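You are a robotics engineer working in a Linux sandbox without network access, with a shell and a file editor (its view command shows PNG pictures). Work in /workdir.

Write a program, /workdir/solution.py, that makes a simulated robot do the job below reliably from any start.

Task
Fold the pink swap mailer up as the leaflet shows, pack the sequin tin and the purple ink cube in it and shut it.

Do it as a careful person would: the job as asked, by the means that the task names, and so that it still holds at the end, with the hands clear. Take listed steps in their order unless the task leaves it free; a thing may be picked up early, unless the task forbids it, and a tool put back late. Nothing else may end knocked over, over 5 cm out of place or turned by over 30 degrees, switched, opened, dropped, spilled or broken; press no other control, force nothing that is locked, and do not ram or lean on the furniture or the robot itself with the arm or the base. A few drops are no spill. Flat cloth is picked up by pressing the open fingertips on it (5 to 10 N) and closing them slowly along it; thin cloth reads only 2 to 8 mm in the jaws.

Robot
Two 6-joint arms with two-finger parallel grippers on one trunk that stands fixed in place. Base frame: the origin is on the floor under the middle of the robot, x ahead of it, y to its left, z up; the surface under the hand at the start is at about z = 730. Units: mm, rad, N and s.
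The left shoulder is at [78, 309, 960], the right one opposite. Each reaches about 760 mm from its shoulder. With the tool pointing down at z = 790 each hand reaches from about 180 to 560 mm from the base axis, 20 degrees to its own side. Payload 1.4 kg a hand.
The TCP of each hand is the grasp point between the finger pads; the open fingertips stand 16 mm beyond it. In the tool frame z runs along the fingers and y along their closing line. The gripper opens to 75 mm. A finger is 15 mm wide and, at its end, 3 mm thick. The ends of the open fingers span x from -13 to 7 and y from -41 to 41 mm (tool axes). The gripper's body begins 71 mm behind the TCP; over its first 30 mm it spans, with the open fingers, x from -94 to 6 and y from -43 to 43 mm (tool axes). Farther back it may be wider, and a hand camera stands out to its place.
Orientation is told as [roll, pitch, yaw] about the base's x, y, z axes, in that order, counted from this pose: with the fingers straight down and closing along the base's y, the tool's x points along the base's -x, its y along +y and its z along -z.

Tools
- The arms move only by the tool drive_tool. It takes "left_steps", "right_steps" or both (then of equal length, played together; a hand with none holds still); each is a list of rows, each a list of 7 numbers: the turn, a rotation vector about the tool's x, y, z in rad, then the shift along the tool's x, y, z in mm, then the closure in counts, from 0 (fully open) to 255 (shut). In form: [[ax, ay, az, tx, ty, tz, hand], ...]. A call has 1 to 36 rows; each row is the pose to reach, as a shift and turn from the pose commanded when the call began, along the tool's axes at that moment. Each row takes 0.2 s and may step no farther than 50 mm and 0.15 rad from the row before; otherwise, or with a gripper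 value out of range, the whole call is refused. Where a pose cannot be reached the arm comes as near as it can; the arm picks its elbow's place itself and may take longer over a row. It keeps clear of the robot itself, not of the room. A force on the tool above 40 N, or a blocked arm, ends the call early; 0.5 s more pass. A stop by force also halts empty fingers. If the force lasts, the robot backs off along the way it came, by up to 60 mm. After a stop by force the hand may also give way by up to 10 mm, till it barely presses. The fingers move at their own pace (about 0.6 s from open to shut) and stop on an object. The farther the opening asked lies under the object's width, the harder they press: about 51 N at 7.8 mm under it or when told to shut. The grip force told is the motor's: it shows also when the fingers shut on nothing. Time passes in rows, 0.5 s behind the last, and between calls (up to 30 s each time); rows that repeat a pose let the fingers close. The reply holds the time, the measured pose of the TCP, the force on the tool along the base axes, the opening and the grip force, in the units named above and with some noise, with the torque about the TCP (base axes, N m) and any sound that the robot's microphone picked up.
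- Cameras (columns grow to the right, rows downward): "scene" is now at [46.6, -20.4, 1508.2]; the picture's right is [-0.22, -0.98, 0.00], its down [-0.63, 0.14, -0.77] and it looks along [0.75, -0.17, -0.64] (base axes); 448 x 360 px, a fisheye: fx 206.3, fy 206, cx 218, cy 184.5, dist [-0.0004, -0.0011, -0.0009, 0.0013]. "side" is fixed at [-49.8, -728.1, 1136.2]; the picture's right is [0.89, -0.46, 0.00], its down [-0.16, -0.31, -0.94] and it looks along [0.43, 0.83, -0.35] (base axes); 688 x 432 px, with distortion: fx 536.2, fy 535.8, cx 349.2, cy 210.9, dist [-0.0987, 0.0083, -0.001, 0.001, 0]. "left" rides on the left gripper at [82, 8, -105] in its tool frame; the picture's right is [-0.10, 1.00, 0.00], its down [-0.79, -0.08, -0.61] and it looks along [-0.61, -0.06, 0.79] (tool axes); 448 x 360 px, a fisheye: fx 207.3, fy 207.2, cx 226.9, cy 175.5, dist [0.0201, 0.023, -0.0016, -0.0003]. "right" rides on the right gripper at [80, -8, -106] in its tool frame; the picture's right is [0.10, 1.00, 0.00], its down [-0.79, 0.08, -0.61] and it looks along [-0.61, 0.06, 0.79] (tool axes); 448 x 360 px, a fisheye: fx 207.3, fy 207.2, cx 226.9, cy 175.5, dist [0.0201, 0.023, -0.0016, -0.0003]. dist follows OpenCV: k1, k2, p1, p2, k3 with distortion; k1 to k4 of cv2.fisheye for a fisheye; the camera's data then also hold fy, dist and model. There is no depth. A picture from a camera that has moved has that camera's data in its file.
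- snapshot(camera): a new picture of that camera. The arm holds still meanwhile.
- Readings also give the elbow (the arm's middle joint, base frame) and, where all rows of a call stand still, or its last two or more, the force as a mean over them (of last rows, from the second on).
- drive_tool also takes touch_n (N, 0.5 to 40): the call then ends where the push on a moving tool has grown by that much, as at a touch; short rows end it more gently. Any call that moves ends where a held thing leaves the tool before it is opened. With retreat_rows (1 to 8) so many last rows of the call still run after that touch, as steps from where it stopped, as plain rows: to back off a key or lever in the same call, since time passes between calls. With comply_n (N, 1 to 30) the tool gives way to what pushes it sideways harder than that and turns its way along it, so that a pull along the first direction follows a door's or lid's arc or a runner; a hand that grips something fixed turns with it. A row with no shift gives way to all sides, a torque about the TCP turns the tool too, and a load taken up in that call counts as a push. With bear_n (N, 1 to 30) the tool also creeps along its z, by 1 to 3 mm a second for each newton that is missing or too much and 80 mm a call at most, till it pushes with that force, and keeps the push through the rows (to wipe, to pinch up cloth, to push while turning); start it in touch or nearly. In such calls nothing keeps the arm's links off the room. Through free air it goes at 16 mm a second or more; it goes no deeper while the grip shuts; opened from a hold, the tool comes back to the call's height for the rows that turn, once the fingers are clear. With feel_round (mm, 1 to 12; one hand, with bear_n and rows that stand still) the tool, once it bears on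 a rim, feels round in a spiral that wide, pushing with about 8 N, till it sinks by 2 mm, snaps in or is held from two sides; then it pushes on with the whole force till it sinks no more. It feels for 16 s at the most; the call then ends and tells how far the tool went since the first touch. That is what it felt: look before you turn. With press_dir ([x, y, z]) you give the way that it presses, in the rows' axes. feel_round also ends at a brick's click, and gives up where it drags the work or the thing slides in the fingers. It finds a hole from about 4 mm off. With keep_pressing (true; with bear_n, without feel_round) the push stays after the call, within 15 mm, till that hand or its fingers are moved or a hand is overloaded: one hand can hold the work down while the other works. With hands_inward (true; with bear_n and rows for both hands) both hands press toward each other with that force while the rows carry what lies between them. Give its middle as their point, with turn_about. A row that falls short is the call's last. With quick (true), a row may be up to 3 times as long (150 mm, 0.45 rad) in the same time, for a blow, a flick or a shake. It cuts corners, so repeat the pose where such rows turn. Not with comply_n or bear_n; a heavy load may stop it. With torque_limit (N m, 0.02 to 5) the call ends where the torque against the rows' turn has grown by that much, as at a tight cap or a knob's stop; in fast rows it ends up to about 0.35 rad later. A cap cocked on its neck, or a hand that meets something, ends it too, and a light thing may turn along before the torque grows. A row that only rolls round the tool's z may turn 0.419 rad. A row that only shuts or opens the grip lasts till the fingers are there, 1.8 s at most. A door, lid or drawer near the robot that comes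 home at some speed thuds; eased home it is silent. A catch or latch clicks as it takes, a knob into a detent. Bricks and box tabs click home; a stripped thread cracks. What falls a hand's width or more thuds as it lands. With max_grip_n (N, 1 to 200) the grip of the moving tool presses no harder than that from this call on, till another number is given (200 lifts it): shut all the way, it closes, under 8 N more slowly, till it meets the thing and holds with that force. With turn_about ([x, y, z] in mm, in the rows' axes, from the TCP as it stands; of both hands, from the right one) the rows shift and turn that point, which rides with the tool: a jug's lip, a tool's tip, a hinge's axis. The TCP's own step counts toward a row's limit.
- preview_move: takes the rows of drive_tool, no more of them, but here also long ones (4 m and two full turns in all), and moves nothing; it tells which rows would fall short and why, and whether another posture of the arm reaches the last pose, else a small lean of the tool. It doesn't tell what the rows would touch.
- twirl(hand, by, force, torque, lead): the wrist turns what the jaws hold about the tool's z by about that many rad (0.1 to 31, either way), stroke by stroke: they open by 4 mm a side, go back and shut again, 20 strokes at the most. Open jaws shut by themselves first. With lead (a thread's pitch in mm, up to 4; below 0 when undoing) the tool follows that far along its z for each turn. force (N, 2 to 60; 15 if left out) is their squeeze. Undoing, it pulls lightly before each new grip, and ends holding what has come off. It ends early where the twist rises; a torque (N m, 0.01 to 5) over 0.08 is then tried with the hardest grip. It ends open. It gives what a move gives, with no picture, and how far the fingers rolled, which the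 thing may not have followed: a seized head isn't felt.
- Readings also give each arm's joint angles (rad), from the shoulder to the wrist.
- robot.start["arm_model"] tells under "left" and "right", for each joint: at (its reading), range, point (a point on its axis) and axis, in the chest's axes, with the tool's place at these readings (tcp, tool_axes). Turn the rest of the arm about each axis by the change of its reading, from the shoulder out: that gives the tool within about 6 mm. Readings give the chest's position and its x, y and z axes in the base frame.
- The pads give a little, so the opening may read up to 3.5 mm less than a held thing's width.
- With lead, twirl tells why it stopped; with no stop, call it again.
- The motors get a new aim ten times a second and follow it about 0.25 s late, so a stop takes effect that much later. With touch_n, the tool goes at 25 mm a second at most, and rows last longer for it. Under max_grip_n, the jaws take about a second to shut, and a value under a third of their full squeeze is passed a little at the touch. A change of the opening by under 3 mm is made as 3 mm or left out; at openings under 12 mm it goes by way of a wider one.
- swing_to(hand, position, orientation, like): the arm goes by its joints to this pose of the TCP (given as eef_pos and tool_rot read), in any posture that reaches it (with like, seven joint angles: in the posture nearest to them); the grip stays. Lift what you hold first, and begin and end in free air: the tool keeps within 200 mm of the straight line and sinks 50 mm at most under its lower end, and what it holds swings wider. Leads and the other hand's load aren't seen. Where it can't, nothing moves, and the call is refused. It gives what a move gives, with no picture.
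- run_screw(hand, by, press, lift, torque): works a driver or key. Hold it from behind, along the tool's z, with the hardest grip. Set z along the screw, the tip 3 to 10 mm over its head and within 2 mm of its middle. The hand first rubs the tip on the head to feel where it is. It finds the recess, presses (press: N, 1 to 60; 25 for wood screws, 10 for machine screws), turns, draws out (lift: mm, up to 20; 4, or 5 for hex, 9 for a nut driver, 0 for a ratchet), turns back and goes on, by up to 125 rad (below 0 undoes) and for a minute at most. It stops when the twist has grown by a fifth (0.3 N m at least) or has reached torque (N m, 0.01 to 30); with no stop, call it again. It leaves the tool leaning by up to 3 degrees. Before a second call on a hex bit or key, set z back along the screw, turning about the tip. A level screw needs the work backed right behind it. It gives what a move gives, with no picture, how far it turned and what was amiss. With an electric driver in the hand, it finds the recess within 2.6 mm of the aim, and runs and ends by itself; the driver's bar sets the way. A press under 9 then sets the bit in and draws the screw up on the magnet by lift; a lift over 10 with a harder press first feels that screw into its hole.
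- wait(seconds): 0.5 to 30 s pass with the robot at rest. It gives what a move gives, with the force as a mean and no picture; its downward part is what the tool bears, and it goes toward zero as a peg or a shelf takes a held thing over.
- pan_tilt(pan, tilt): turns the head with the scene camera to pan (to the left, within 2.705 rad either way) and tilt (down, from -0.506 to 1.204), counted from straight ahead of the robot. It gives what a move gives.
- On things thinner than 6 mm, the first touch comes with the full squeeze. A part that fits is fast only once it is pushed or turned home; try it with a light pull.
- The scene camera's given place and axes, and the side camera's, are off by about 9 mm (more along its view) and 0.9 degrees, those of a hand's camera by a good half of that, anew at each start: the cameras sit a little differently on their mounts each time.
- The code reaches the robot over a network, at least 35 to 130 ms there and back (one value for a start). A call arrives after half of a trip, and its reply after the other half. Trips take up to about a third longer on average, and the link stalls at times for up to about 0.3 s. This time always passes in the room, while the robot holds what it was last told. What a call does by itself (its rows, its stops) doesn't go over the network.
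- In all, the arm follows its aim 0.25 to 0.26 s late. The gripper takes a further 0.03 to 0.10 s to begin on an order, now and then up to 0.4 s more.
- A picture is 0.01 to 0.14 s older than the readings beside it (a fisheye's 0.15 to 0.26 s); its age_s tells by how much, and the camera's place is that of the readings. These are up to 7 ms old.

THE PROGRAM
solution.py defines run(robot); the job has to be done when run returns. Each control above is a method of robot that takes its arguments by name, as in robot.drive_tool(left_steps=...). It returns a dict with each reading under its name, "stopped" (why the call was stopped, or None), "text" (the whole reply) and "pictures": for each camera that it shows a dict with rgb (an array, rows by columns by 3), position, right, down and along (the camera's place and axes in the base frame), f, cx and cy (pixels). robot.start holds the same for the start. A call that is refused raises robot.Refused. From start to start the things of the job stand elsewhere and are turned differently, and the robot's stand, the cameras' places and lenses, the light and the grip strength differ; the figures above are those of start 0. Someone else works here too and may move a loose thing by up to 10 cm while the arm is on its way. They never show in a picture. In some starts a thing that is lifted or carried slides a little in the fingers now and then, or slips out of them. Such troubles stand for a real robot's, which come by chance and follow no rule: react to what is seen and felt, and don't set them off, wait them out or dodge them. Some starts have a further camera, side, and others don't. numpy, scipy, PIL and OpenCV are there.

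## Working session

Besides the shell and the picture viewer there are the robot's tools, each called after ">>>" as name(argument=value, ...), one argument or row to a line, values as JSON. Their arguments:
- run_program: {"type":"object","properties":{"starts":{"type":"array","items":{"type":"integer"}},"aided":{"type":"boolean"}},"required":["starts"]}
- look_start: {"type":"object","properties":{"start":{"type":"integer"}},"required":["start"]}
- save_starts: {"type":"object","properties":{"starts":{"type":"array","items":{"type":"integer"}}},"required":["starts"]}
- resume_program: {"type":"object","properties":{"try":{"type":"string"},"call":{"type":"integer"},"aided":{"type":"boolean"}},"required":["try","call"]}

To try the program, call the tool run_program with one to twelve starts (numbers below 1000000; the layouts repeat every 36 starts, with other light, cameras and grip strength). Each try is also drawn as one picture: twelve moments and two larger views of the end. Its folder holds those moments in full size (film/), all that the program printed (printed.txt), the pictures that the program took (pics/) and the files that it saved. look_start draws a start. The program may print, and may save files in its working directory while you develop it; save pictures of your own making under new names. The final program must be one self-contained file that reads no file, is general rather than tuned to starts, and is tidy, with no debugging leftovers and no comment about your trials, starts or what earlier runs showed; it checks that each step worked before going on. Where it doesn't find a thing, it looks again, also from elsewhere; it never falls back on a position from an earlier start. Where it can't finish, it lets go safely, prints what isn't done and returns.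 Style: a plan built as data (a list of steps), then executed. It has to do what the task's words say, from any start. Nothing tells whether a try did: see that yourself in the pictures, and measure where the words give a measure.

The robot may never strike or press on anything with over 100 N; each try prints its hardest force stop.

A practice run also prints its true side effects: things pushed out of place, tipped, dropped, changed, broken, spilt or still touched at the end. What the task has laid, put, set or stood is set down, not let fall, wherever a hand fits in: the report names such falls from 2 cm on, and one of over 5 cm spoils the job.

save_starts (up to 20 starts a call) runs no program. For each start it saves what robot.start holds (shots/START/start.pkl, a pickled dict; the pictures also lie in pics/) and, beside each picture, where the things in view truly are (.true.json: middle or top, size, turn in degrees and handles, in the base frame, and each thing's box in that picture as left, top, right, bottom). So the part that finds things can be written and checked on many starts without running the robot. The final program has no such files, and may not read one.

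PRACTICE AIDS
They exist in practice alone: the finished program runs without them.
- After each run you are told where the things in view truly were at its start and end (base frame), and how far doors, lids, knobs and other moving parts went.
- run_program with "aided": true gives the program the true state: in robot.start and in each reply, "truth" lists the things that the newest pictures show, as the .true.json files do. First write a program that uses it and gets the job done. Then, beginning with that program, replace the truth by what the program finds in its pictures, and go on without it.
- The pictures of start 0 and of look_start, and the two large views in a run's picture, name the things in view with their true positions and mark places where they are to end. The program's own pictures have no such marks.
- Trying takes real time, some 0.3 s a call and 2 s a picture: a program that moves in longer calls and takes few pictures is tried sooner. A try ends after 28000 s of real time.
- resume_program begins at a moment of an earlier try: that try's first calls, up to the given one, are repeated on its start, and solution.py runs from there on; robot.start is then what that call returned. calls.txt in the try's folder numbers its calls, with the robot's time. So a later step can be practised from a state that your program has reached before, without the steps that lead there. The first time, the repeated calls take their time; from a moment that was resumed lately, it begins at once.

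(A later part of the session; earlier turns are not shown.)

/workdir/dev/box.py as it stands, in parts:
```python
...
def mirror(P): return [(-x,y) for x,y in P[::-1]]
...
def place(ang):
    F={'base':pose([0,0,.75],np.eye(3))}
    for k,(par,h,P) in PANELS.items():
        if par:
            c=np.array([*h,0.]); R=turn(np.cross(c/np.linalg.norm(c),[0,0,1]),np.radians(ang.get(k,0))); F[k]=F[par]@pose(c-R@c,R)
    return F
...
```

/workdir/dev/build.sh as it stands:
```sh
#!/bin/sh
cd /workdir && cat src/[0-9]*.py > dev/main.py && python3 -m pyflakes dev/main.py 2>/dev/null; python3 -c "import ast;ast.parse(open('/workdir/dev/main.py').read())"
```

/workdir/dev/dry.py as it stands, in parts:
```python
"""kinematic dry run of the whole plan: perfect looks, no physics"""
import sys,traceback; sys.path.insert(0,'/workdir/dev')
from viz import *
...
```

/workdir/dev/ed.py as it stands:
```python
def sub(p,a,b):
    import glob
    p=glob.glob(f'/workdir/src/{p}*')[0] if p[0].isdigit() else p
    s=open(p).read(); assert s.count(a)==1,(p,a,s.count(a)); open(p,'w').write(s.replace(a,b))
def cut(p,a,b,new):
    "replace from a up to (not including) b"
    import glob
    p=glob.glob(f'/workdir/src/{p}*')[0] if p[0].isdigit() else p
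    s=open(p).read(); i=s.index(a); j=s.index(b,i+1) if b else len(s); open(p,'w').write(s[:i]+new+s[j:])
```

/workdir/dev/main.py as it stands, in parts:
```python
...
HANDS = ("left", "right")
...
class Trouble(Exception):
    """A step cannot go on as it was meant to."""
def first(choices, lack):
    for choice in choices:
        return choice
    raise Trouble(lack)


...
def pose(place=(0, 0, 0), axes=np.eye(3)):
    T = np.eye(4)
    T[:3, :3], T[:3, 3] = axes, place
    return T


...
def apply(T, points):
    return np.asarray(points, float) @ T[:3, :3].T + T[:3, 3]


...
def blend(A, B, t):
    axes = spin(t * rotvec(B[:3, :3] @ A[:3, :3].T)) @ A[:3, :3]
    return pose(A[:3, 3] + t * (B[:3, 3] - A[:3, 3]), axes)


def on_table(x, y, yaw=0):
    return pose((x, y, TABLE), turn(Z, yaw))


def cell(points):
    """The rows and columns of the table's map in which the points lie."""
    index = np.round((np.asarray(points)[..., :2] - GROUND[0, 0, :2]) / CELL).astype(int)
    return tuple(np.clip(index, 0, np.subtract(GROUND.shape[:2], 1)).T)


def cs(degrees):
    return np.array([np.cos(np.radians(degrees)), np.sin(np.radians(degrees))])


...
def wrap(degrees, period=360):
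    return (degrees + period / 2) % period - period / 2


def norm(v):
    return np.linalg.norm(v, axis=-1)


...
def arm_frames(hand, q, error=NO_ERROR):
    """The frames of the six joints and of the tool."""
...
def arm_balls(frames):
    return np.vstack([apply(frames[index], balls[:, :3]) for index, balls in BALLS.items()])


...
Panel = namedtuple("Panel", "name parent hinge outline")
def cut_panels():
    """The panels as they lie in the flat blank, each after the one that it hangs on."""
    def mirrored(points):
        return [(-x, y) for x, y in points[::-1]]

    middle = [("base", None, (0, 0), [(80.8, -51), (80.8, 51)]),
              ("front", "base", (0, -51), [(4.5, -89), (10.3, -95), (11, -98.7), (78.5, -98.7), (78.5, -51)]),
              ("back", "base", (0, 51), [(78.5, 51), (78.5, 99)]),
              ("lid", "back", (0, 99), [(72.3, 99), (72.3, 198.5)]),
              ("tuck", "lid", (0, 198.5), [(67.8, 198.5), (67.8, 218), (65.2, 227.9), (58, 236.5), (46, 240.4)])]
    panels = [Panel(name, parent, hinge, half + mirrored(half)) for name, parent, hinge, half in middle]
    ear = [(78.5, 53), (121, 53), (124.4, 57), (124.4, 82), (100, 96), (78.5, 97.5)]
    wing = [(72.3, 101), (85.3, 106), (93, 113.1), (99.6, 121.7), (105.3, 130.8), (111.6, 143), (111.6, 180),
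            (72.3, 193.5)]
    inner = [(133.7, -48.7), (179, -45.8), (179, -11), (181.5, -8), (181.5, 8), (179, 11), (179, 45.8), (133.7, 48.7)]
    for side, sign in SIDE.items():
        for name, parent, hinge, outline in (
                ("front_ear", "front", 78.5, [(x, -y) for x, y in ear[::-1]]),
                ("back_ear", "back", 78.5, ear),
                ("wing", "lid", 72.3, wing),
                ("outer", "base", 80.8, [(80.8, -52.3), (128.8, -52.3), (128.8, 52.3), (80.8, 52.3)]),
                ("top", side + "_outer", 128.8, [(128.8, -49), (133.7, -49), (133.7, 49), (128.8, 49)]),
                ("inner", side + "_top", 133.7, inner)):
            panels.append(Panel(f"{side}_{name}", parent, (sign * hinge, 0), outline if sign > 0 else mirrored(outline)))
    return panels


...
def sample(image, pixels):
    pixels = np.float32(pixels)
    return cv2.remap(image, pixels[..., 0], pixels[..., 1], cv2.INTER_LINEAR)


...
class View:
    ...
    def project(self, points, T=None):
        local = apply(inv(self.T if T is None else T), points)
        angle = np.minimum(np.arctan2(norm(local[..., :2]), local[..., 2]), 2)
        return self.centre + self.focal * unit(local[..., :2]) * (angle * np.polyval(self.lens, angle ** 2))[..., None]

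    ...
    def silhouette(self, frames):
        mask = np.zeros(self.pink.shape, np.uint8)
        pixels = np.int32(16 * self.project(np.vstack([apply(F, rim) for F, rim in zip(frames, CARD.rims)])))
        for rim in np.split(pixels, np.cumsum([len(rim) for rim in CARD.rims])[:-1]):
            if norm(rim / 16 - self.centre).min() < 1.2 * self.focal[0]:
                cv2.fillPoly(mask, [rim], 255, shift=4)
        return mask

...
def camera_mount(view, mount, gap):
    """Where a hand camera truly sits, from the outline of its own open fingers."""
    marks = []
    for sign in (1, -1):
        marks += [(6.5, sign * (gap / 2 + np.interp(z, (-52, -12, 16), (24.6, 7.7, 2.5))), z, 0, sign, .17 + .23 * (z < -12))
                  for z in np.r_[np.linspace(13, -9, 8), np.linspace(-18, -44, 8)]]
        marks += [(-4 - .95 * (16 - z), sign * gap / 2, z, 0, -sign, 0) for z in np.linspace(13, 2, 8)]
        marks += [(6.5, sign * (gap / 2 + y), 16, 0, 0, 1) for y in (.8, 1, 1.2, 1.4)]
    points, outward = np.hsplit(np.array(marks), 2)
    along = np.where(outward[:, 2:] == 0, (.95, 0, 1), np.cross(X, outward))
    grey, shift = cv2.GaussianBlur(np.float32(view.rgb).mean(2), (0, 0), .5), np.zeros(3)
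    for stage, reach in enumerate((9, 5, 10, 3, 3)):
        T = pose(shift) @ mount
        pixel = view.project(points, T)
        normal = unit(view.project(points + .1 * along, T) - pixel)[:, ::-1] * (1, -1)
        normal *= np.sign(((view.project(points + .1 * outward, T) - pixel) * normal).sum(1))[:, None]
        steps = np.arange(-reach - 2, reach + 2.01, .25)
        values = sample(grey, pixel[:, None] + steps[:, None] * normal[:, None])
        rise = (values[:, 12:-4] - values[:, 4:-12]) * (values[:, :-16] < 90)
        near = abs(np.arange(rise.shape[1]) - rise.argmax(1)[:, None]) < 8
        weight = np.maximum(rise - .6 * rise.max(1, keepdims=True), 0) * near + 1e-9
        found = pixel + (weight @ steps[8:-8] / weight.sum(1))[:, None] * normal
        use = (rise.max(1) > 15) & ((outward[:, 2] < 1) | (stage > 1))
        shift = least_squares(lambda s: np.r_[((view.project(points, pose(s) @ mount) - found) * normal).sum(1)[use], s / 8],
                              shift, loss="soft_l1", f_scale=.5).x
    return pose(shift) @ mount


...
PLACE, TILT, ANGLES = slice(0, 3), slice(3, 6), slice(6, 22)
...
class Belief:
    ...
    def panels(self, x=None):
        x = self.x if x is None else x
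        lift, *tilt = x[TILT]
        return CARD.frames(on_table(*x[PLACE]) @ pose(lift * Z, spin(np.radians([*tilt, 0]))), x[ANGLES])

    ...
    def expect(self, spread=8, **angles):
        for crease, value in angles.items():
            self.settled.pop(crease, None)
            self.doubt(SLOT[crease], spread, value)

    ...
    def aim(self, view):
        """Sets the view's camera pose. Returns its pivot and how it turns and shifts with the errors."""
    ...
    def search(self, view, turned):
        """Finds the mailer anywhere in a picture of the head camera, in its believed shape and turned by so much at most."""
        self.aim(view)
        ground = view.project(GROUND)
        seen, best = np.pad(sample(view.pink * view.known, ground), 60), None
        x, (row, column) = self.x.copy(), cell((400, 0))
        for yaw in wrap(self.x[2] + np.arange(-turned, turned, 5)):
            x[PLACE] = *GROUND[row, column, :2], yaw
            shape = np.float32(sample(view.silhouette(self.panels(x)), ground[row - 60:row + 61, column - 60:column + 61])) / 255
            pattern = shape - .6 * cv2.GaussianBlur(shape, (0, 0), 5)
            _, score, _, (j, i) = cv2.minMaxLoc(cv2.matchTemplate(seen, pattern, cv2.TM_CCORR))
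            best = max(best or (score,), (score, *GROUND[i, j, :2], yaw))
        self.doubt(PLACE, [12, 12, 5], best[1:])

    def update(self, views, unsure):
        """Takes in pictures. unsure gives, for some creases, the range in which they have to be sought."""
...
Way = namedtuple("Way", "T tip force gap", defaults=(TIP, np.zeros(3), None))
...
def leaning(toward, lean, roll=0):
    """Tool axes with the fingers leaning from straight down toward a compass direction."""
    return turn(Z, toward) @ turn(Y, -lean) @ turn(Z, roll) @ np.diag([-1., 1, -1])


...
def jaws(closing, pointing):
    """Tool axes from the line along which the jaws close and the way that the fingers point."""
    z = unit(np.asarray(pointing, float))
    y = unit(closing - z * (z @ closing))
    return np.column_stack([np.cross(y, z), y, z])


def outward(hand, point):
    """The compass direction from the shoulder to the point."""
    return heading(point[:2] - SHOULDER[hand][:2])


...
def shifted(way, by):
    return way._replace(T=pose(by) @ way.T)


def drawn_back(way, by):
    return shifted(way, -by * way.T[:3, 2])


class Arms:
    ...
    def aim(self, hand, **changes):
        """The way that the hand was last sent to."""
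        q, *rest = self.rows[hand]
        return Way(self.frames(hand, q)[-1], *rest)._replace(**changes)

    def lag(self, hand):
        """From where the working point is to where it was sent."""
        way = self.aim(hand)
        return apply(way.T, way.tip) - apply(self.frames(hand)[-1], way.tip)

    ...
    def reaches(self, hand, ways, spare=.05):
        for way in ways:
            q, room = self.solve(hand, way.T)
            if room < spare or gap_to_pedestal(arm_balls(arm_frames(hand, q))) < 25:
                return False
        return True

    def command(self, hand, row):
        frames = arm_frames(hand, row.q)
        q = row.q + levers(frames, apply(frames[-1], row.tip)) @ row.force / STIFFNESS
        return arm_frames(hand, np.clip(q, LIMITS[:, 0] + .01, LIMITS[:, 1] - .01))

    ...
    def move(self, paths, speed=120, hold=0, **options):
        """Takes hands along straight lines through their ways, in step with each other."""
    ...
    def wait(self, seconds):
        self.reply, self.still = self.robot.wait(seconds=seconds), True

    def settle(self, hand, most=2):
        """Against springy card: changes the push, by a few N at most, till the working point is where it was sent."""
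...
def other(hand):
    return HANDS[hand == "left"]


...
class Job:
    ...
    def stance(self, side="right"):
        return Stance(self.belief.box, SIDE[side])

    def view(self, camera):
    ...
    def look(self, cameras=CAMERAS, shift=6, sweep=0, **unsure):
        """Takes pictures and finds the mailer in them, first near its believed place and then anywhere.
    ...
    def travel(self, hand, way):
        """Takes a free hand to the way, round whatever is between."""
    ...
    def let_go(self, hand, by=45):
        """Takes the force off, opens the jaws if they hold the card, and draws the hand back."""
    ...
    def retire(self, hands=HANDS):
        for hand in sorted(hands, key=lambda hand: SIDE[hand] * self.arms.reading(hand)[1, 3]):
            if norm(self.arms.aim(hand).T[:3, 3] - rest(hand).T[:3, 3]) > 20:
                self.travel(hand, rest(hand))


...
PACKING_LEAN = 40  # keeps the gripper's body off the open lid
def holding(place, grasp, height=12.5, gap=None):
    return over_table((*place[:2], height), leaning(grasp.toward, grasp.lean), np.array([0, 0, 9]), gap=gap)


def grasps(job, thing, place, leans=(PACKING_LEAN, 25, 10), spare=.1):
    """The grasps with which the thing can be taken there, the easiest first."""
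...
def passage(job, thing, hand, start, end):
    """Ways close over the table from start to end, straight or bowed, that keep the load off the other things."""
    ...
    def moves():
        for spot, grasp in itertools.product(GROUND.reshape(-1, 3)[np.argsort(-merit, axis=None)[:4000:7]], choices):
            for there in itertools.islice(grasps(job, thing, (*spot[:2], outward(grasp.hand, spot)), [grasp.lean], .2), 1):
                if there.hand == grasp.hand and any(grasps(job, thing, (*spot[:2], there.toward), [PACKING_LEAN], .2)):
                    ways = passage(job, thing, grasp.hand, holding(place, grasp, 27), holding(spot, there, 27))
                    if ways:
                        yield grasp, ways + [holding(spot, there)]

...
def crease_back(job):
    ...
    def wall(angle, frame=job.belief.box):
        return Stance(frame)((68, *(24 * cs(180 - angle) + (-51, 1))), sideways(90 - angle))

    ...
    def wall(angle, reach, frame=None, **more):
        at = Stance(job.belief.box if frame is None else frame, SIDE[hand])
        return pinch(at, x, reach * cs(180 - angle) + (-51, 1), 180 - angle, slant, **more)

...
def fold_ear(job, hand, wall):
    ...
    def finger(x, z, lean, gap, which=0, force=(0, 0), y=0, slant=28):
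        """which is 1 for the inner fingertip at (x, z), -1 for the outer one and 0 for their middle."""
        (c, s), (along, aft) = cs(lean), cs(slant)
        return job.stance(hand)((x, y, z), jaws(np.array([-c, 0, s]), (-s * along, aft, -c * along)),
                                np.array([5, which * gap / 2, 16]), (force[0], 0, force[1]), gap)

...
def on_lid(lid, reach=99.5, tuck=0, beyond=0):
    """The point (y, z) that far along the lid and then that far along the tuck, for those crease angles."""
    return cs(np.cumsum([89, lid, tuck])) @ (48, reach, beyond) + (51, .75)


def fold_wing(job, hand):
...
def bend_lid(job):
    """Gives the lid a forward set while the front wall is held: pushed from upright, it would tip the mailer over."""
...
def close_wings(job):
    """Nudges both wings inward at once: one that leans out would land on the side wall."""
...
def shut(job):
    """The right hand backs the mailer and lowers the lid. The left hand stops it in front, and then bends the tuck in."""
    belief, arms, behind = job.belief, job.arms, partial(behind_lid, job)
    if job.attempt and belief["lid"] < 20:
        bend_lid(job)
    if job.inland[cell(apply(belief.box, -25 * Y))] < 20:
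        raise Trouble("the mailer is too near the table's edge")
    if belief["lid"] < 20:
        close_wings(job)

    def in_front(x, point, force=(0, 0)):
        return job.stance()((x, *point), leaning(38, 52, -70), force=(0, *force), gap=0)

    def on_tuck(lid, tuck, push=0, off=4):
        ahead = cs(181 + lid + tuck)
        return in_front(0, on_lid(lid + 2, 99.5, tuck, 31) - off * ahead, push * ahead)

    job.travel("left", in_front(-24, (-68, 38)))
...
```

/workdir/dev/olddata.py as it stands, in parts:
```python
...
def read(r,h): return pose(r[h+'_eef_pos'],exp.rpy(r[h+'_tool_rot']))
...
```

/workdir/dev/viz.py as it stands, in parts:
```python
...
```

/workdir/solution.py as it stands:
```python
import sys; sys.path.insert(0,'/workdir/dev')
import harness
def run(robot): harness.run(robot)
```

```bash
cd /workdir && python3 dev/dry.py "[0,34,20]" 1 q s > /tmp/before.txt 2>&1; cat > /tmp/e.py <<'EOF'
import sys; sys.path.insert(0,'/workdir/dev')
from ed import *
sub('30','''            panels.append(Panel(f"{side}_{name}", parent, (sign * hinge, 0), outline if sign > 0 else mirrored(outline)))
''','''            outline = outline if sign > 0 else mirrored(outline)
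            panels.append(Panel(f"{side}_{name}", parent, (sign * hinge, 0), outline))
''')
sub('40','''(24.6, 7.7, 2.5))), z, 0, sign, .17 + .23 * (z < -12))
                  for z in np.r_''','''(24.6, 7.7, 2.5))), z,
                   0, sign, .17 + .23 * (z < -12))
                  for z in np.r_''')
sub('40','''        shift = least_squares(lambda s: np.r_[((view.project(points, pose(s) @ mount) - found) * normal).sum(1)[use], s / 8],
                              shift, loss="soft_l1", f_scale=.5).x
''','''
        def misfit(shift):
            return np.r_[((view.project(points, pose(shift) @ mount) - found) * normal).sum(1)[use], shift / 8]

        shift = least_squares(misfit, shift, loss="soft_l1", f_scale=.5).x
''')
sub('50','"""Finds the mailer anywhere in a picture of the head camera, in its believed shape and turned by so much at most."""','"""Finds the mailer anywhere in the head camera's picture, in its believed shape, turned by so much at most."""')
sub('50','''            shape = np.float32(sample(view.silhouette(self.panels(x)), ground[row - 60:row + 61, column - 60:column + 61])) / 255
''','''            shape = np.float32(sample(view.silhouette(self.panels(x)), around)) / 255
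''')
sub('50','''        x, (row, column) = self.x.copy(), cell((400, 0))
''','''        x, (row, column) = self.x.copy(), cell((400, 0))
        around = ground[row - 60:row + 61, column - 60:column + 61]
''')
sub('60','''        axes, tip = mirror[:, None] * axes * flip, flip * tip
        return Way(self.frame @ pose(mirror * point - axes @ tip, axes), tip, self.frame[:3, :3] @ (mirror * force), gap)
''','''        axes, tip, force = mirror[:, None] * axes * flip, flip * tip, mirror * force
        return Way(self.frame @ pose(mirror * point - axes @ tip, axes), tip, self.frame[:3, :3] @ force, gap)
''')
sub('60','''            halted = [hand for hand in HANDS
                      if self.reply["stopped"] or any(key.startswith(hand + " hand out of reach") for key in self.reply)]
''','''            halted = [hand for hand in HANDS if self.reply["stopped"]
                      or any(key.startswith(hand + " hand out of reach") for key in self.reply)]
''')
sub('70','''        read, beside = arm_balls(arm_frames(hand, q)), arm_balls(self.arms.command(other(hand), self.arms.rows[other(hand)]))
''','''        read = arm_balls(arm_frames(hand, q))
        beside = arm_balls(self.arms.command(other(hand), self.arms.rows[other(hand)]))
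''')
sub('82','''            steep = holding(place, grasp._replace(lean=14), 60, 75)
            job.retire([other(grasp.hand)])
            job.travel(grasp.hand, steep if job.arms.reaches(grasp.hand, [steep], .3) else holding(place, grasp, 60, 75))
''','''            steep, plain = (holding(place, grasp._replace(lean=lean), 60, 75) for lean in (14, grasp.lean))
            job.retire([other(grasp.hand)])
            job.travel(grasp.hand, steep if job.arms.reaches(grasp.hand, [steep], .3) else plain)
''')
sub('82','''    panels = job.belief.panels()
    for bow in (0, 50, -50, 100):
        ways = [shifted(start._replace(T=blend(start.T, end.T, t)), 4 * t * (1 - t) * bow * X) for t in np.linspace(0, 1, 9)]
''','''    panels, others = job.belief.panels(), [place for each, place in job.things.items() if each is not thing]
    for bow in (0, 50, -50, 100):
        ways = [shifted(start._replace(T=blend(start.T, end.T, t)), 4 * t * (1 - t) * bow * X)
                for t in np.linspace(0, 1, 9)]
''')
sub('82','all(norm(track[:, :2] - at[:2]).min() > 60 for each, at in job.things.items() if each is not thing)):','all(norm(track[:, :2] - place[:2]).min() > 60 for place in others)):')
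cut('82','''            for there in itertools.islice(grasps(job, thing, (*spot[:2], outward''','''    grasp, ways = first(moves()''','''            there = next(grasps(job, thing, (*spot[:2], outward(grasp.hand, spot)), [grasp.lean], .2), None)
            if there is None or there.hand != grasp.hand:
                continue
            if any(grasps(job, thing, (*spot[:2], there.toward), [PACKING_LEAN], .2)):
                ways = passage(job, thing, grasp.hand, holding(place, grasp, 27), holding(spot, there, 27))
                if ways:
                    yield grasp, ways + [holding(spot, there)]

''')
sub('84','''    return at((x, *point), jaws(np.r_[0, cs(slope + 90)], -np.r_[inward, along * cs(slope)]), force=(0, *force), gap=gap)
''','''    axes = jaws(np.r_[0, cs(slope + 90)], -np.r_[inward, along * cs(slope)])
    return at((x, *point), axes, force=(0, *force), gap=gap)
''')
sub('84','''    turning = [wall(72 + 18 * t, blend(job.belief.box, on_table(*goal), t)) for t in np.sin(np.linspace(0, np.pi / 2, 24)) ** 2]
''','''    turning = [wall(72 + 18 * t, blend(job.belief.box, on_table(*goal), t))
               for t in np.sin(np.linspace(0, np.pi / 2, 24)) ** 2]
''')
sub('86','''(177, 172, 158, 130)), np.interp(angle, (90, 150), (50, 35)), -105)''','''(177, 172, 158, 130)),
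                           np.interp(angle, (90, 150), (50, 35)), -105)''')
cut('86','''    arms.move({hand: [finger(*row, y=-12) for row in''','''    job.look([hand], shift=3)''','''    rising = ((150, 50, 50, 0, 0, (-.3, .3)), (125, 72, 50, 0, 0, (-.5, .2)),
              (100, 82, 50, 20, 1, (-.8, 0)), (75, 80, 50, 30, 1, (-.8, -.5)))
    arms.move({hand: [finger(*row, y=-12) for row in rising]}, speed=70)
''')
sub('86','''        job.belief.settled.update(dict.fromkeys([outer, top, inner, hand + "_front_ear", hand + "_back_ear", "front", "back"], 89))
''','''        fixed = outer, top, inner, hand + "_front_ear", hand + "_back_ear", "front", "back"
        job.belief.settled.update(dict.fromkeys(fixed, 89))
''')
sub('86','''def fold_ear(job, hand, wall):
''','''def fold_ear(job, hand, wall):
    """Sweeps the ear far past square, so that it springs back to square."""
''')
sub('84','''def crease_back(job):
''','''def crease_back(job):
    """Lifts the lid and the back wall by the tuck while the base is held down."""
''')
sub('88','''def fold_wing(job, hand):
''','''def fold_wing(job, hand):
    """Sweeps the wing far past square while the other hand holds the lid."""
''')
sub('88','''    arms.move({hand: sweep, holder: [arms.aim(holder, force=-.6 * way.force - 2 * Z) for way in sweep]}, speed=60, hold=25)
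''','''    bracing = [arms.aim(holder, force=-.6 * way.force - 2 * Z) for way in sweep]
    arms.move({hand: sweep, holder: bracing}, speed=60, hold=25)
''')
cut('88','def shut(job):',None,'''def in_front(job, x, point, force=(0, 0)):
    """The shut left hand in front of the mailer, turned so that the tuck passes over it."""
    return job.stance()((x, *point), leaning(38, 52, -70), force=(0, *force), gap=0)


def lower_lid(job):
    """The right hand brings the lid half down while the left hand keeps the mailer from sliding."""
    arms, start, behind, ahead = job.arms, job.belief["lid"], partial(behind_lid, job), partial(in_front, job)
    job.travel("left", ahead(-24, (-68, 38)))
    job.travel("right", behind(start - 15, off=22))
    pushes = [(lid, min(.6 + lid / 30, 1.4) * cs(181 + lid)) for lid in np.linspace(np.clip(start, 0, 40), 62, 5)]
    arms.move({"left": [ahead(-24, (-56, 38), (-push[0], 0)) for _, push in pushes],
               "right": [behind(lid, push, 2) for lid, push in pushes]}, speed=30)
    if norm(arms.lag("right")) > 15:
        arms.move({"right": [behind(0, off=8), behind(-25, off=22)]}, speed=30)
        raise Trouble("the lid does not come down")
    arms.wait(10)
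    arms.move({"right": [behind(55, (-.3, -.6), 2)], "left": [ahead(0, (-85, 40))]}, speed=12)
    arms.move({"left": [ahead(-22, point) for point in ((-100, 70), (-95, 115))]})
    job.look(HANDS, shift=10, lid=(25, 65))
    if not 30 < job.belief["lid"] < 62:
        raise Trouble("the lid does not stay half shut")


def tuck_in(job):
    """The left hand bends the tuck back behind the front wall while the right hand presses the lid down."""
    arms, lid, tuck, behind = job.arms, job.belief["lid"], job.belief["tuck"], partial(behind_lid, job)

    def on_tuck(lid, tuck, push=0, off=4):
        ahead = cs(181 + lid + tuck)
        return in_front(job, 0, on_lid(lid + 2, 99.5, tuck, 31) - off * ahead, push * ahead)

    arms.move({"left": [on_tuck(lid, tuck, off=20)], "right": [behind(lid - 3)]}, speed=60)
    arms.move({"left": [on_tuck(lid + 2, tuck), on_tuck(lid + 6, 95, 1.3), on_tuck(lid + 6, 115, 1.8)],
               "right": [behind(lid + 2 * push, (-push, -.3)) for push in (0, .5, 1)]}, speed=30)
    arms.settle("left", 1)
    arms.move({"left": [on_tuck(58, 115, 1.8), on_tuck(63, 115, 1.8)],
               "right": [behind(60, (-1.6, -1.4)), behind(75, (-1.6, -2))]}, speed=25)
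    arms.settle("right", 1)
    arms.move({"left": [drawn_back(on_tuck(63, 115), by) for by in (20, 50)],
               "right": [behind(80, (-.3, -2))]}, speed=40)
    arms.move({"right": [behind(92, (0, -3))]}, speed=25)
    arms.wait(20)
    arms.move({"right": [behind(88), behind(60, off=10)]}, speed=40)
    job.let_go("right", 70)


def shut(job):
    if job.attempt and job.belief["lid"] < 20:
        bend_lid(job)
    if job.inland[cell(apply(job.belief.box, -25 * Y))] < 20:
        raise Trouble("the mailer is too near the table's edge")
    if job.belief["lid"] < 20:
        close_wings(job)
    lower_lid(job)
    tuck_in(job)
    job.retire()
    job.belief.expect(tuck=85)
    job.look(lid=(0, 92))


''')
sub('88','''if (abs(wrap(job.belief.x[PLACE] - job.station)) > (12, 30, 7)).any() and job.belief["lid"] < 25:''','''if (abs(wrap(job.belief.x[PLACE] - job.station)) > (12, 30, 7)).any():''')
EOF
python3 /tmp/e.py; sh dev/build.sh; grep -n '.\{121,\}' src/*.py; python3 dev/dry.py "[0,34,20]" 1 q s > /tmp/after.txt 2>&1; diff /tmp/before.txt /tmp/after.txt | cut -c1-200; grep -v "^ *[a-z].*{" /tmp/after.txt | head; grep "ear\|roll" /tmp/after.txt | cut -c1-150; grep -n -i "trial\|start [0-9]\|run [0-9]\|debug\|TODO" dev/main.py
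```

```text
src/30_card.py:29:            panels.append(Panel(f"{side}_{name}", parent, (sign * hinge, 0), outline if sign > 0 else mirrored(outline)))
src/40_view.py:117:        marks += [(6.5, sign * (gap / 2 + np.interp(z, (-52, -12, 16), (24.6, 7.7, 2.5))), z, 0, sign, .17 + .23 * (z < -12))
src/40_view.py:136:        shift = least_squares(lambda s: np.r_[((view.project(points, pose(s) @ mount) - found) * normal).sum(1)[use], s / 8],
src/50_belief.py:144:        """Finds the mailer anywhere in a picture of the head camera, in its believed shape and turned by so much at most."""
src/50_belief.py:151:            shape = np.float32(sample(view.silhouette(self.panels(x)), ground[row - 60:row + 61, column - 60:column + 61])) / 255
src/60_motion.py:40:        return Way(self.frame @ pose(mirror * point - axes @ tip, axes), tip, self.frame[:3, :3] @ (mirror * force), gap)
src/60_motion.py:129:                      if self.reply["stopped"] or any(key.startswith(hand + " hand out of reach") for key in self.reply)]
src/70_job.py:103:        read, beside = arm_balls(arm_frames(hand, q)), arm_balls(self.arms.command(other(hand), self.arms.rows[other(hand)]))
src/82_things.py:51:            job.travel(grasp.hand, steep if job.arms.reaches(grasp.hand, [steep], .3) else holding(place, grasp, 60, 75))
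src/82_things.py:86:        ways = [shifted(start._replace(T=blend(start.T, end.T, t)), 4 * t * (1 - t) * bow * X) for t in np.linspace(0, 1, 9)]
src/82_things.py:89:                and all(norm(track[:, :2] - at[:2]).min() > 60 for each, at in job.things.items() if each is not thing)):
src/82_things.py:103:            for there in itertools.islice(grasps(job, thing, (*spot[:2], outward(grasp.hand, spot)), [grasp.lean], .2), 1):
src/84_walls.py:116:    return at((x, *point), jaws(np.r_[0, cs(slope + 90)], -np.r_[inward, along * cs(slope)]), force=(0, *force), gap=gap)
src/84_walls.py:130:    turning = [wall(72 + 18 * t, blend(job.belief.box, on_table(*goal), t)) for t in np.sin(np.linspace(0, np.pi / 2, 24)) ** 2]
src/86_sides.py:38:            axes = leaning(np.interp(angle, (45, 90, 120, 150), (177, 172, 158, 130)), np.interp(angle, (90, 150), (50, 35)), -105)
src/86_sides.py:87:                                                      (100, 82, 50, 20, 1, (-.8, 0)), (75, 80, 50, 30, 1, (-.8, -.5)))]}, speed=70)
src/86_sides.py:101:        job.belief.settled.update(dict.fromkeys([outer, top, inner, hand + "_front_ear", hand + "_back_ear", "front", "back"], 89))
src/88_lid.py:30:    arms.move({hand: sweep, holder: [arms.aim(holder, force=-.6 * way.force - 2 * Z) for way in sweep]}, speed=60, hold=25)
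src/88_lid.py:126:    """The right hand backs the mailer and lowers the lid. The left hand stops it in front, and then bends the tuck in."""
src/88_lid.py:144:    pushes = [(lid, min(.6 + lid / 30, 1.4) * cs(181 + lid)) for lid in np.linspace(np.clip(belief["lid"], 0, 40), 62, 5)]
src/88_lid.py:164:    arms.move({"left": [drawn_back(on_tuck(63, 115), by) for by in (20, 50)], "right": [behind(80, (-.3, -2))]}, speed=40)
fold the right back ear in {'l': [(0.43, 3)], 'r': [(0.27, 2)], 'ped': [20, 30, 38], 'arms': [32, 38, 68]}
fold the right front ear in {'r': [(0.48, 2)], 'ped': [42, 43, 52], 'arms': [35, 40, 79]}
fold the left back ear in {'l': [(0.43, 3)], 'r': [(0.36, 3)], 'ped': [81, 82, 83], 'arms': [43, 53, 80]}
fold the left front ear in {'l': [(0.52, 2)], 'ped': [46, 51, 59], 'arms': [48, 56, 92]}
roll the left side wall over and {'l': [(0.61, 2)], 'r': [(0.73, 4)], 'ped': [61, 66, 75], 'arms': [46, 46, 78]}
roll the right side wall over an {'l': [(0.43, 3)], 'r': [(0.36, 3)], 'ped': [61, 62, 69], 'arms': [26, 55, 89]}  File "/tmp/e.py", line 125
    """The left hand bends the tuck back behind the front wall while the right hand presses the lid down."""
                                                                                                         ^
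SyntaxError: unterminated triple-quoted string literal (detected at line 162)
```

```bash
cd /workdir && sed -i "s/in the head camera's picture, in its believed/in the head camera\\\\'s picture, in its believed/" /tmp/e.py && python3 /tmp/e.py; sh dev/build.sh; grep -n '.\{121,\}' src/*.py; python3 dev/dry.py "[0,34,20]" 1 q s > /tmp/after.txt 2>&1; diff /tmp/before.txt /tmp/after.txt | cut -c1-200; grep -v "^ *[a-z].*{" /tmp/after.txt | head -5; python3 - <<'EOF'
import ast,re
s=open('/workdir/dev/main.py').read(); t=ast.parse(s)
names=[n.name for n in ast.walk(t) if isinstance(n,(ast.FunctionDef,ast.ClassDef))]+[x.id for n in t.body if isinstance(n,ast.Assign) for y in n.targets for x in ast.walk(y) if isinstance(x,ast.Name)]
print('unused',[n for n in set(names) if len(re.findall(r'\b'+n+r'\b',s))<2], len(s.splitlines()))
EOF
```

```text
23c23
< shut the lid {'l': [(0.35, 2)], 'r': [(0.36, 3)], 'ped': [43, 51, 61], 'arms': [13, 19, 70]}
---
> shut the lid {'l': [(0.25, 2)], 'r': [(0.36, 3)], 'ped': [43, 51, 61], 'arms': [13, 19, 70]}
unused ['run', '__call__', '__getitem__'] 1791
```

```bash
cd /workdir && cp dev/main.py solution.py; python3 -c "print([l+36*k for l,k in zip([15,16,17,18,19,21,22,23,24,25,26,28],range(3,15))])"; grep -n "open(\|import" solution.py
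```

```text
[123, 160, 197, 234, 271, 309, 346, 383, 420, 457, 494, 532]
10:import itertools
11:from collections import namedtuple
12:from functools import lru_cache, partial
14:import cv2
15:import numpy as np
16:from scipy.optimize import least_squares
17:from scipy.spatial.transform import Rotation
```

>>> run_program(
  starts=[123,160,197,234,271,309,346,383,420,457,494,532],
)

```text
start 123: the program ran to its end; ended at 905 s after 492 calls; force stops 0; side effects: none; picture: runs/084_start123/film.png
truly, at the start (base frame, mm): pink swap mailer middle [472.0, -73.0, 731.0], turned -46.0 degrees; sequin tin middle [572.0, -296.0, 739.0], turned -13.0 degrees; pink swap mailer inside top [474.0, -71.0, 732.0], turned -46.0 degrees; purple ink cube middle [463.0, 195.0, 739.0], turned 49.0 degrees; pink swap mailer left inner wall middle [362.0, 39.0, 731.0], turned to -0.0 degrees (shut 90.0, open 0.0); pink swap mailer left wall top middle [380.0, 21.0, 731.0], turned to -0.0 degrees (shut 90.0, open 0.0); pink swap mailer left front ear middle [349.0, -53.0, 731.0], turned to -0.0 degrees (shut 90.0, open 0.0); pink swap mailer left outer wall middle [398.0, 2.0, 731.0], turned to -0.0 degrees (shut 90.0, open 0.0); pink swap mailer left back ear middle [454.0, 50.0, 731.0], turned to 0.0 degrees (shut 90.0, open 0.0); pink swap mailer front wall middle [418.0, -126.0, 731.0], turned to 0.0 degrees (shut 90.0, open 0.0); pink swap mailer left lid wing middle [517.0, 96.0, 731.0], turned to 0.0 degrees (shut 90.0, open 0.0); pink swap mailer back wall middle [525.0, -21.0, 731.0], turned to -0.0 degrees (shut 90.0, open 0.0); pink swap mailer lid middle [578.0, 30.0, 731.0], turned to -0.0 degrees (shut 90.0, open 0.0); pink swap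 mailer right front ear middle [489.0, -197.0, 731.0], turned to -0.0 degrees (shut 90.0, open 0.0); pink swap mailer right outer wall middle [545.0, -149.0, 731.0], turned to -0.0 degrees (shut 90.0, open 0.0); pink swap mailer right back ear middle [594.0, -94.0, 731.0], turned to 0.0 degrees (shut 90.0, open 0.0)
truly, at the end (base frame, mm): pink swap mailer middle [425.0, 3.0, 731.0], turned -94.0 degrees; sequin tin middle [416.0, -24.0, 741.0], turned -18.0 degrees; pink swap mailer inside top [429.0, 2.0, 732.0], turned -94.0 degrees; purple ink cube middle [423.0, 27.0, 741.0], turned 87.0 degrees; teal pennant middle [332.0, 435.0, 738.0], turned -90.0 degrees; purple pennant middle [402.0, 410.0, 738.0], turned -90.0 degrees; yellow pennant middle [402.0, 485.0, 738.0], turned -90.0 degrees; pink pennant middle [332.0, 535.0, 738.0], turned -90.0 degrees; beige release board middle [437.0, 482.0, 732.0], turned -90.0 degrees; letter r sticker middle [472.0, 435.0, 738.0], turned -90.0 degrees; letter c sticker middle [472.0, 535.0, 738.0], turned -90.0 degrees; letter t sticker middle [542.0, 410.0, 738.0], turned -90.0 degrees; letter u sticker middle [542.0, 485.0, 738.0], turned -90.0 degrees; pink swap mailer left wall top middle [430.0, 81.0, 779.0], turned to 88.2 degrees (shut 90.0, open 0.0); pink swap mailer left front ear middle [400.0, 83.0, 754.0], turned to 89.4 degrees (shut 90.0, open 0.0); pink swap mailer right wall top middle [420.0, -76.0, 779.0], turned to 89.0 degrees (shut 90.0, open 0.0)
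truly, parts that move: pink swap mailer left inner wall turns from 90 (shut) to 0 (open) degrees: -0 at the start, -0.1 to 106.5 on the way, 90.9 at the end; pink swap mailer left wall top turns from 90 (shut) to 0 (open) degrees: -0 at the start, -0.3 to 103 on the way, 88.2 at the end; pink swap mailer left front ear turns from 90 (shut) to 0 (open) degrees: -0 at the start, -0 to 154.6 on the way, 89.4 at the end; pink swap mailer left outer wall turns from 90 (shut) to 0 (open) degrees: -0 at the start, -0 to 90.5 on the way, 89.4 at the end; pink swap mailer left back ear turns from 90 (shut) to 0 (open) degrees: 0 at the start, -60.1 to 146.3 on the way, 89.4 at the end; pink swap mailer front wall turns from 90 (shut) to 0 (open) degrees: 0 at the start, 0 to 91.6 on the way, 89 at the end; pink swap mailer left lid wing turns from 90 (shut) to 0 (open) degrees: 0 at the start, 0 to 161.3 on the way, 94.2 at the end; pink swap mailer back wall turns from 90 (shut) to 0 (open) degrees: -0 at the start, -0.1 to 157.4 on the way, 91.5 at the end
The mailer is folded, packed and shut.

start 160: the program ran to its end; ended at 945 s after 492 calls; force stops 0; side effects: none; picture: runs/084_start160/film.png
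truly, at the start (base frame, mm): pink swap mailer middle [358.0, 77.0, 731.0], turned -49.0 degrees; sequin tin middle [513.0, -121.0, 739.0], turned 116.0 degrees; pink swap mailer inside top [361.0, 80.0, 732.0], turned -49.0 degrees; purple ink cube middle [470.0, 389.0, 739.0], turned -17.0 degrees; teal pennant middle [332.0, 635.0, 738.0], turned -90.0 degrees; yellow pennant middle [402.0, 685.0, 738.0], turned -90.0 degrees; pink pennant middle [332.0, 735.0, 738.0], turned -90.0 degrees; beige release board middle [437.0, 682.0, 732.0], turned -90.0 degrees; pink swap mailer left inner wall middle [255.0, 197.0, 731.0], turned to -0.0 degrees (shut 90.0, open 0.0); pink swap mailer left lid wing middle [413.0, 244.0, 731.0], turned to 0.0 degrees (shut 90.0, open 0.0); pink swap mailer left back ear middle [348.0, 201.0, 731.0], turned to 0.0 degrees (shut 90.0, open 0.0); pink swap mailer left wall top middle [272.0, 177.0, 731.0], turned to -0.0 degrees (shut 90.0, open 0.0); letter c sticker middle [472.0, 735.0, 738.0], turned -90.0 degrees; pink swap mailer left outer wall middle [289.0, 157.0, 731.0], turned to -0.0 degrees (shut 90.0, open 0.0)
truly, at the end (base frame, mm): pink swap mailer middle [431.0, 13.0, 731.0], turned -94.0 degrees; sequin tin middle [418.0, -17.0, 741.0], turned 112.0 degrees; pink swap mailer inside top [435.0, 13.0, 732.0], turned -94.0 degrees; purple ink cube middle [428.0, 36.0, 741.0], turned -2.0 degrees; purple pennant middle [402.0, 610.0, 738.0], turned -90.0 degrees; teal pennant middle [332.0, 635.0, 738.0], turned -90.0 degrees; letter r sticker middle [472.0, 635.0, 738.0], turned -90.0 degrees; yellow pennant middle [402.0, 685.0, 738.0], turned -90.0 degrees; beige release board middle [437.0, 682.0, 732.0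], turned -90.0 degrees; pink swap mailer left wall top middle [436.0, 91.0, 779.0], turned to 87.9 degrees (shut 90.0, open 0.0); pink swap mailer left front ear middle [406.0, 93.0, 754.0], turned to 89.4 degrees (shut 90.0, open 0.0); letter t sticker middle [542.0, 610.0, 738.0], turned -90.0 degrees; pink swap mailer left outer wall middle [436.0, 94.0, 755.0], turned to 89.4 degrees (shut 90.0, open 0.0); pink swap mailer left inner wall middle [435.0, 89.0, 756.0], turned to 91.2 degrees (shut 90.0, open 0.0); pink swap mailer left lid wing middle [434.0, 83.0, 759.0], turned to 96.9 degrees (shut 90.0, open 0.0); pink pennant middle [332.0, 735.0, 738.0], turned -90.0 degrees
truly, parts that move: pink swap mailer left inner wall turns from 90 (shut) to 0 (open) degrees: -0 at the start, -0.8 to 108 on the way, 91.2 at the end; pink swap mailer left lid wing turns from 90 (shut) to 0 (open) degrees: 0 at the start, 0 to 165.5 on the way, 96.9 at the end; pink swap mailer left back ear turns from 90 (shut) to 0 (open) degrees: 0 at the start, -54.8 to 146 on the way, 89.4 at the end; pink swap mailer left wall top turns from 90 (shut) to 0 (open) degrees: -0 at the start, -1 to 102.7 on the way, 87.9 at the end; pink swap mailer left outer wall turns from 90 (shut) to 0 (open) degrees: -0 at the start, -0 to 90.5 on the way, 89.4 at the end; pink swap mailer lid turns from 90 (shut) to 0 (open) degrees: -0 at the start, -41 to 90.9 on the way, 90.9 at the end; pink swap mailer tuck flap turns from 90 (shut) to 0 (open) degrees: -0 at the start, -12.1 to 124.6 on the way, 88.6 at the end; pink swap mailer back wall turns from 90 (shut) to 0 (open) degrees: -0 at the start, -0 to 156.2 on the way, 91.5 at the end
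The mailer is folded, packed and shut.

start 197: the program ran to its end; ended at 993 s after 510 calls; force stops 0; side effects: none; picture: runs/084_start197/film.png
truly, at the start (base frame, mm): pink swap mailer middle [419.0, -7.0, 731.0], turned 128.0 degrees; sequin tin middle [319.0, -336.0, 739.0], turned -77.0 degrees; pink swap mailer inside top [416.0, -9.0, 732.0], turned 128.0 degrees; purple ink cube middle [452.0, 266.0, 739.0], turned -152.0 degrees; pink swap mailer left lid wing middle [357.0, -171.0, 731.0], turned to 0.0 degrees (shut 90.0, open 0.0); pink swap mailer right inner wall middle [322.0, 116.0, 731.0], turned to 0.0 degrees (shut 90.0, open 0.0); pink swap mailer right wall top middle [338.0, 96.0, 731.0], turned to -0.0 degrees (shut 90.0, open 0.0); pink swap mailer right front ear middle [414.0, 117.0, 731.0], turned to -0.0 degrees (shut 90.0, open 0.0); pink swap mailer lid middle [303.0, -99.0, 731.0], turned to -0.0 degrees (shut 90.0, open 0.0); pink swap mailer left back ear middle [424.0, -131.0, 731.0], turned to 0.0 degrees (shut 90.0, open 0.0); pink swap mailer right outer wall middle [354.0, 75.0, 731.0], turned to -0.0 degrees (shut 90.0, open 0.0); pink swap mailer tuck flap middle [247.0, -143.0, 731.0], turned to -0.0 degrees (shut 90.0, open 0.0); pink swap mailer back wall middle [360.0, -54.0, 731.0], turned to -0.0 degrees (shut 90.0, open 0.0); pink swap mailer right back ear middle [299.0, 26.0, 731.0], turned to 0.0 degrees (shut 90.0, open 0.0); pink swap mailer left outer wall middle [485.0, -89.0, 731.0], turned to -0.0 degrees (shut 90.0, open 0.0); pink swap mailer left wall top middle [501.0, -110.0, 731.0], turned to -0.0 degrees (shut 90.0, open 0.0)
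truly, at the end (base frame, mm): pink swap mailer middle [413.0, 0.0, 731.0], turned -94.0 degrees; sequin tin middle [405.0, -25.0, 741.0], turned -37.0 degrees; pink swap mailer inside top [417.0, -1.0, 732.0], turned -94.0 degrees; purple ink cube middle [409.0, 24.0, 741.0], turned 177.0 degrees; teal pennant middle [332.0, 485.0, 738.0], turned -90.0 degrees; purple pennant middle [402.0, 460.0, 738.0], turned -90.0 degrees; yellow pennant middle [402.0, 535.0, 738.0], turned -90.0 degrees; pink pennant middle [332.0, 585.0, 738.0], turned -90.0 degrees; letter r sticker middle [472.0, 485.0, 738.0], turned -90.0 degrees; beige release board middle [437.0, 532.0, 732.0], turned -90.0 degrees; letter c sticker middle [472.0, 585.0, 738.0], turned -90.0 degrees; letter t sticker middle [542.0, 460.0, 738.0], turned -90.0 degrees; letter u sticker middle [542.0, 535.0, 738.0], turned -90.0 degrees; pink swap mailer left wall top middle [418.0, 78.0, 779.0], turned to 88.7 degrees (shut 90.0, open 0.0); pink swap mailer left front ear middle [389.0, 80.0, 754.0], turned to 89.4 degrees (shut 90.0, open 0.0); pink swap mailer right wall top middle [408.0, -79.0, 779.0], turned to 89.4 degrees (shut 90.0, open 0.0)
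truly, parts that move: pink swap mailer left lid wing turns from 90 (shut) to 0 (open) degrees: 0 at the start, 0 to 160.8 on the way, 94 at the end; pink swap mailer right inner wall turns from 90 (shut) to 0 (open) degrees: 0 at the start, 0 to 107.9 on the way, 89.7 at the end; pink swap mailer right wall top turns from 90 (shut) to 0 (open) degrees: -0 at the start, -0 to 103.2 on the way, 89.4 at the end; pink swap mailer right front ear turns from 90 (shut) to 0 (open) degrees: -0 at the start, -0 to 155.2 on the way, 89.4 at the end; pink swap mailer lid turns from 90 (shut) to 0 (open) degrees: -0 at the start, -36 to 90.9 on the way, 90.9 at the end; pink swap mailer left back ear turns from 90 (shut) to 0 (open) degrees: 0 at the start, -61.5 to 146.5 on the way, 89.4 at the end; pink swap mailer right outer wall turns from 90 (shut) to 0 (open) degrees: -0 at the start, -0 to 90.5 on the way, 89.4 at the end; pink swap mailer tuck flap turns from 90 (shut) to 0 (open) degrees: -0 at the start, -9.2 to 121.1 on the way, 88.6 at the end
The mailer is folded, packed and shut.

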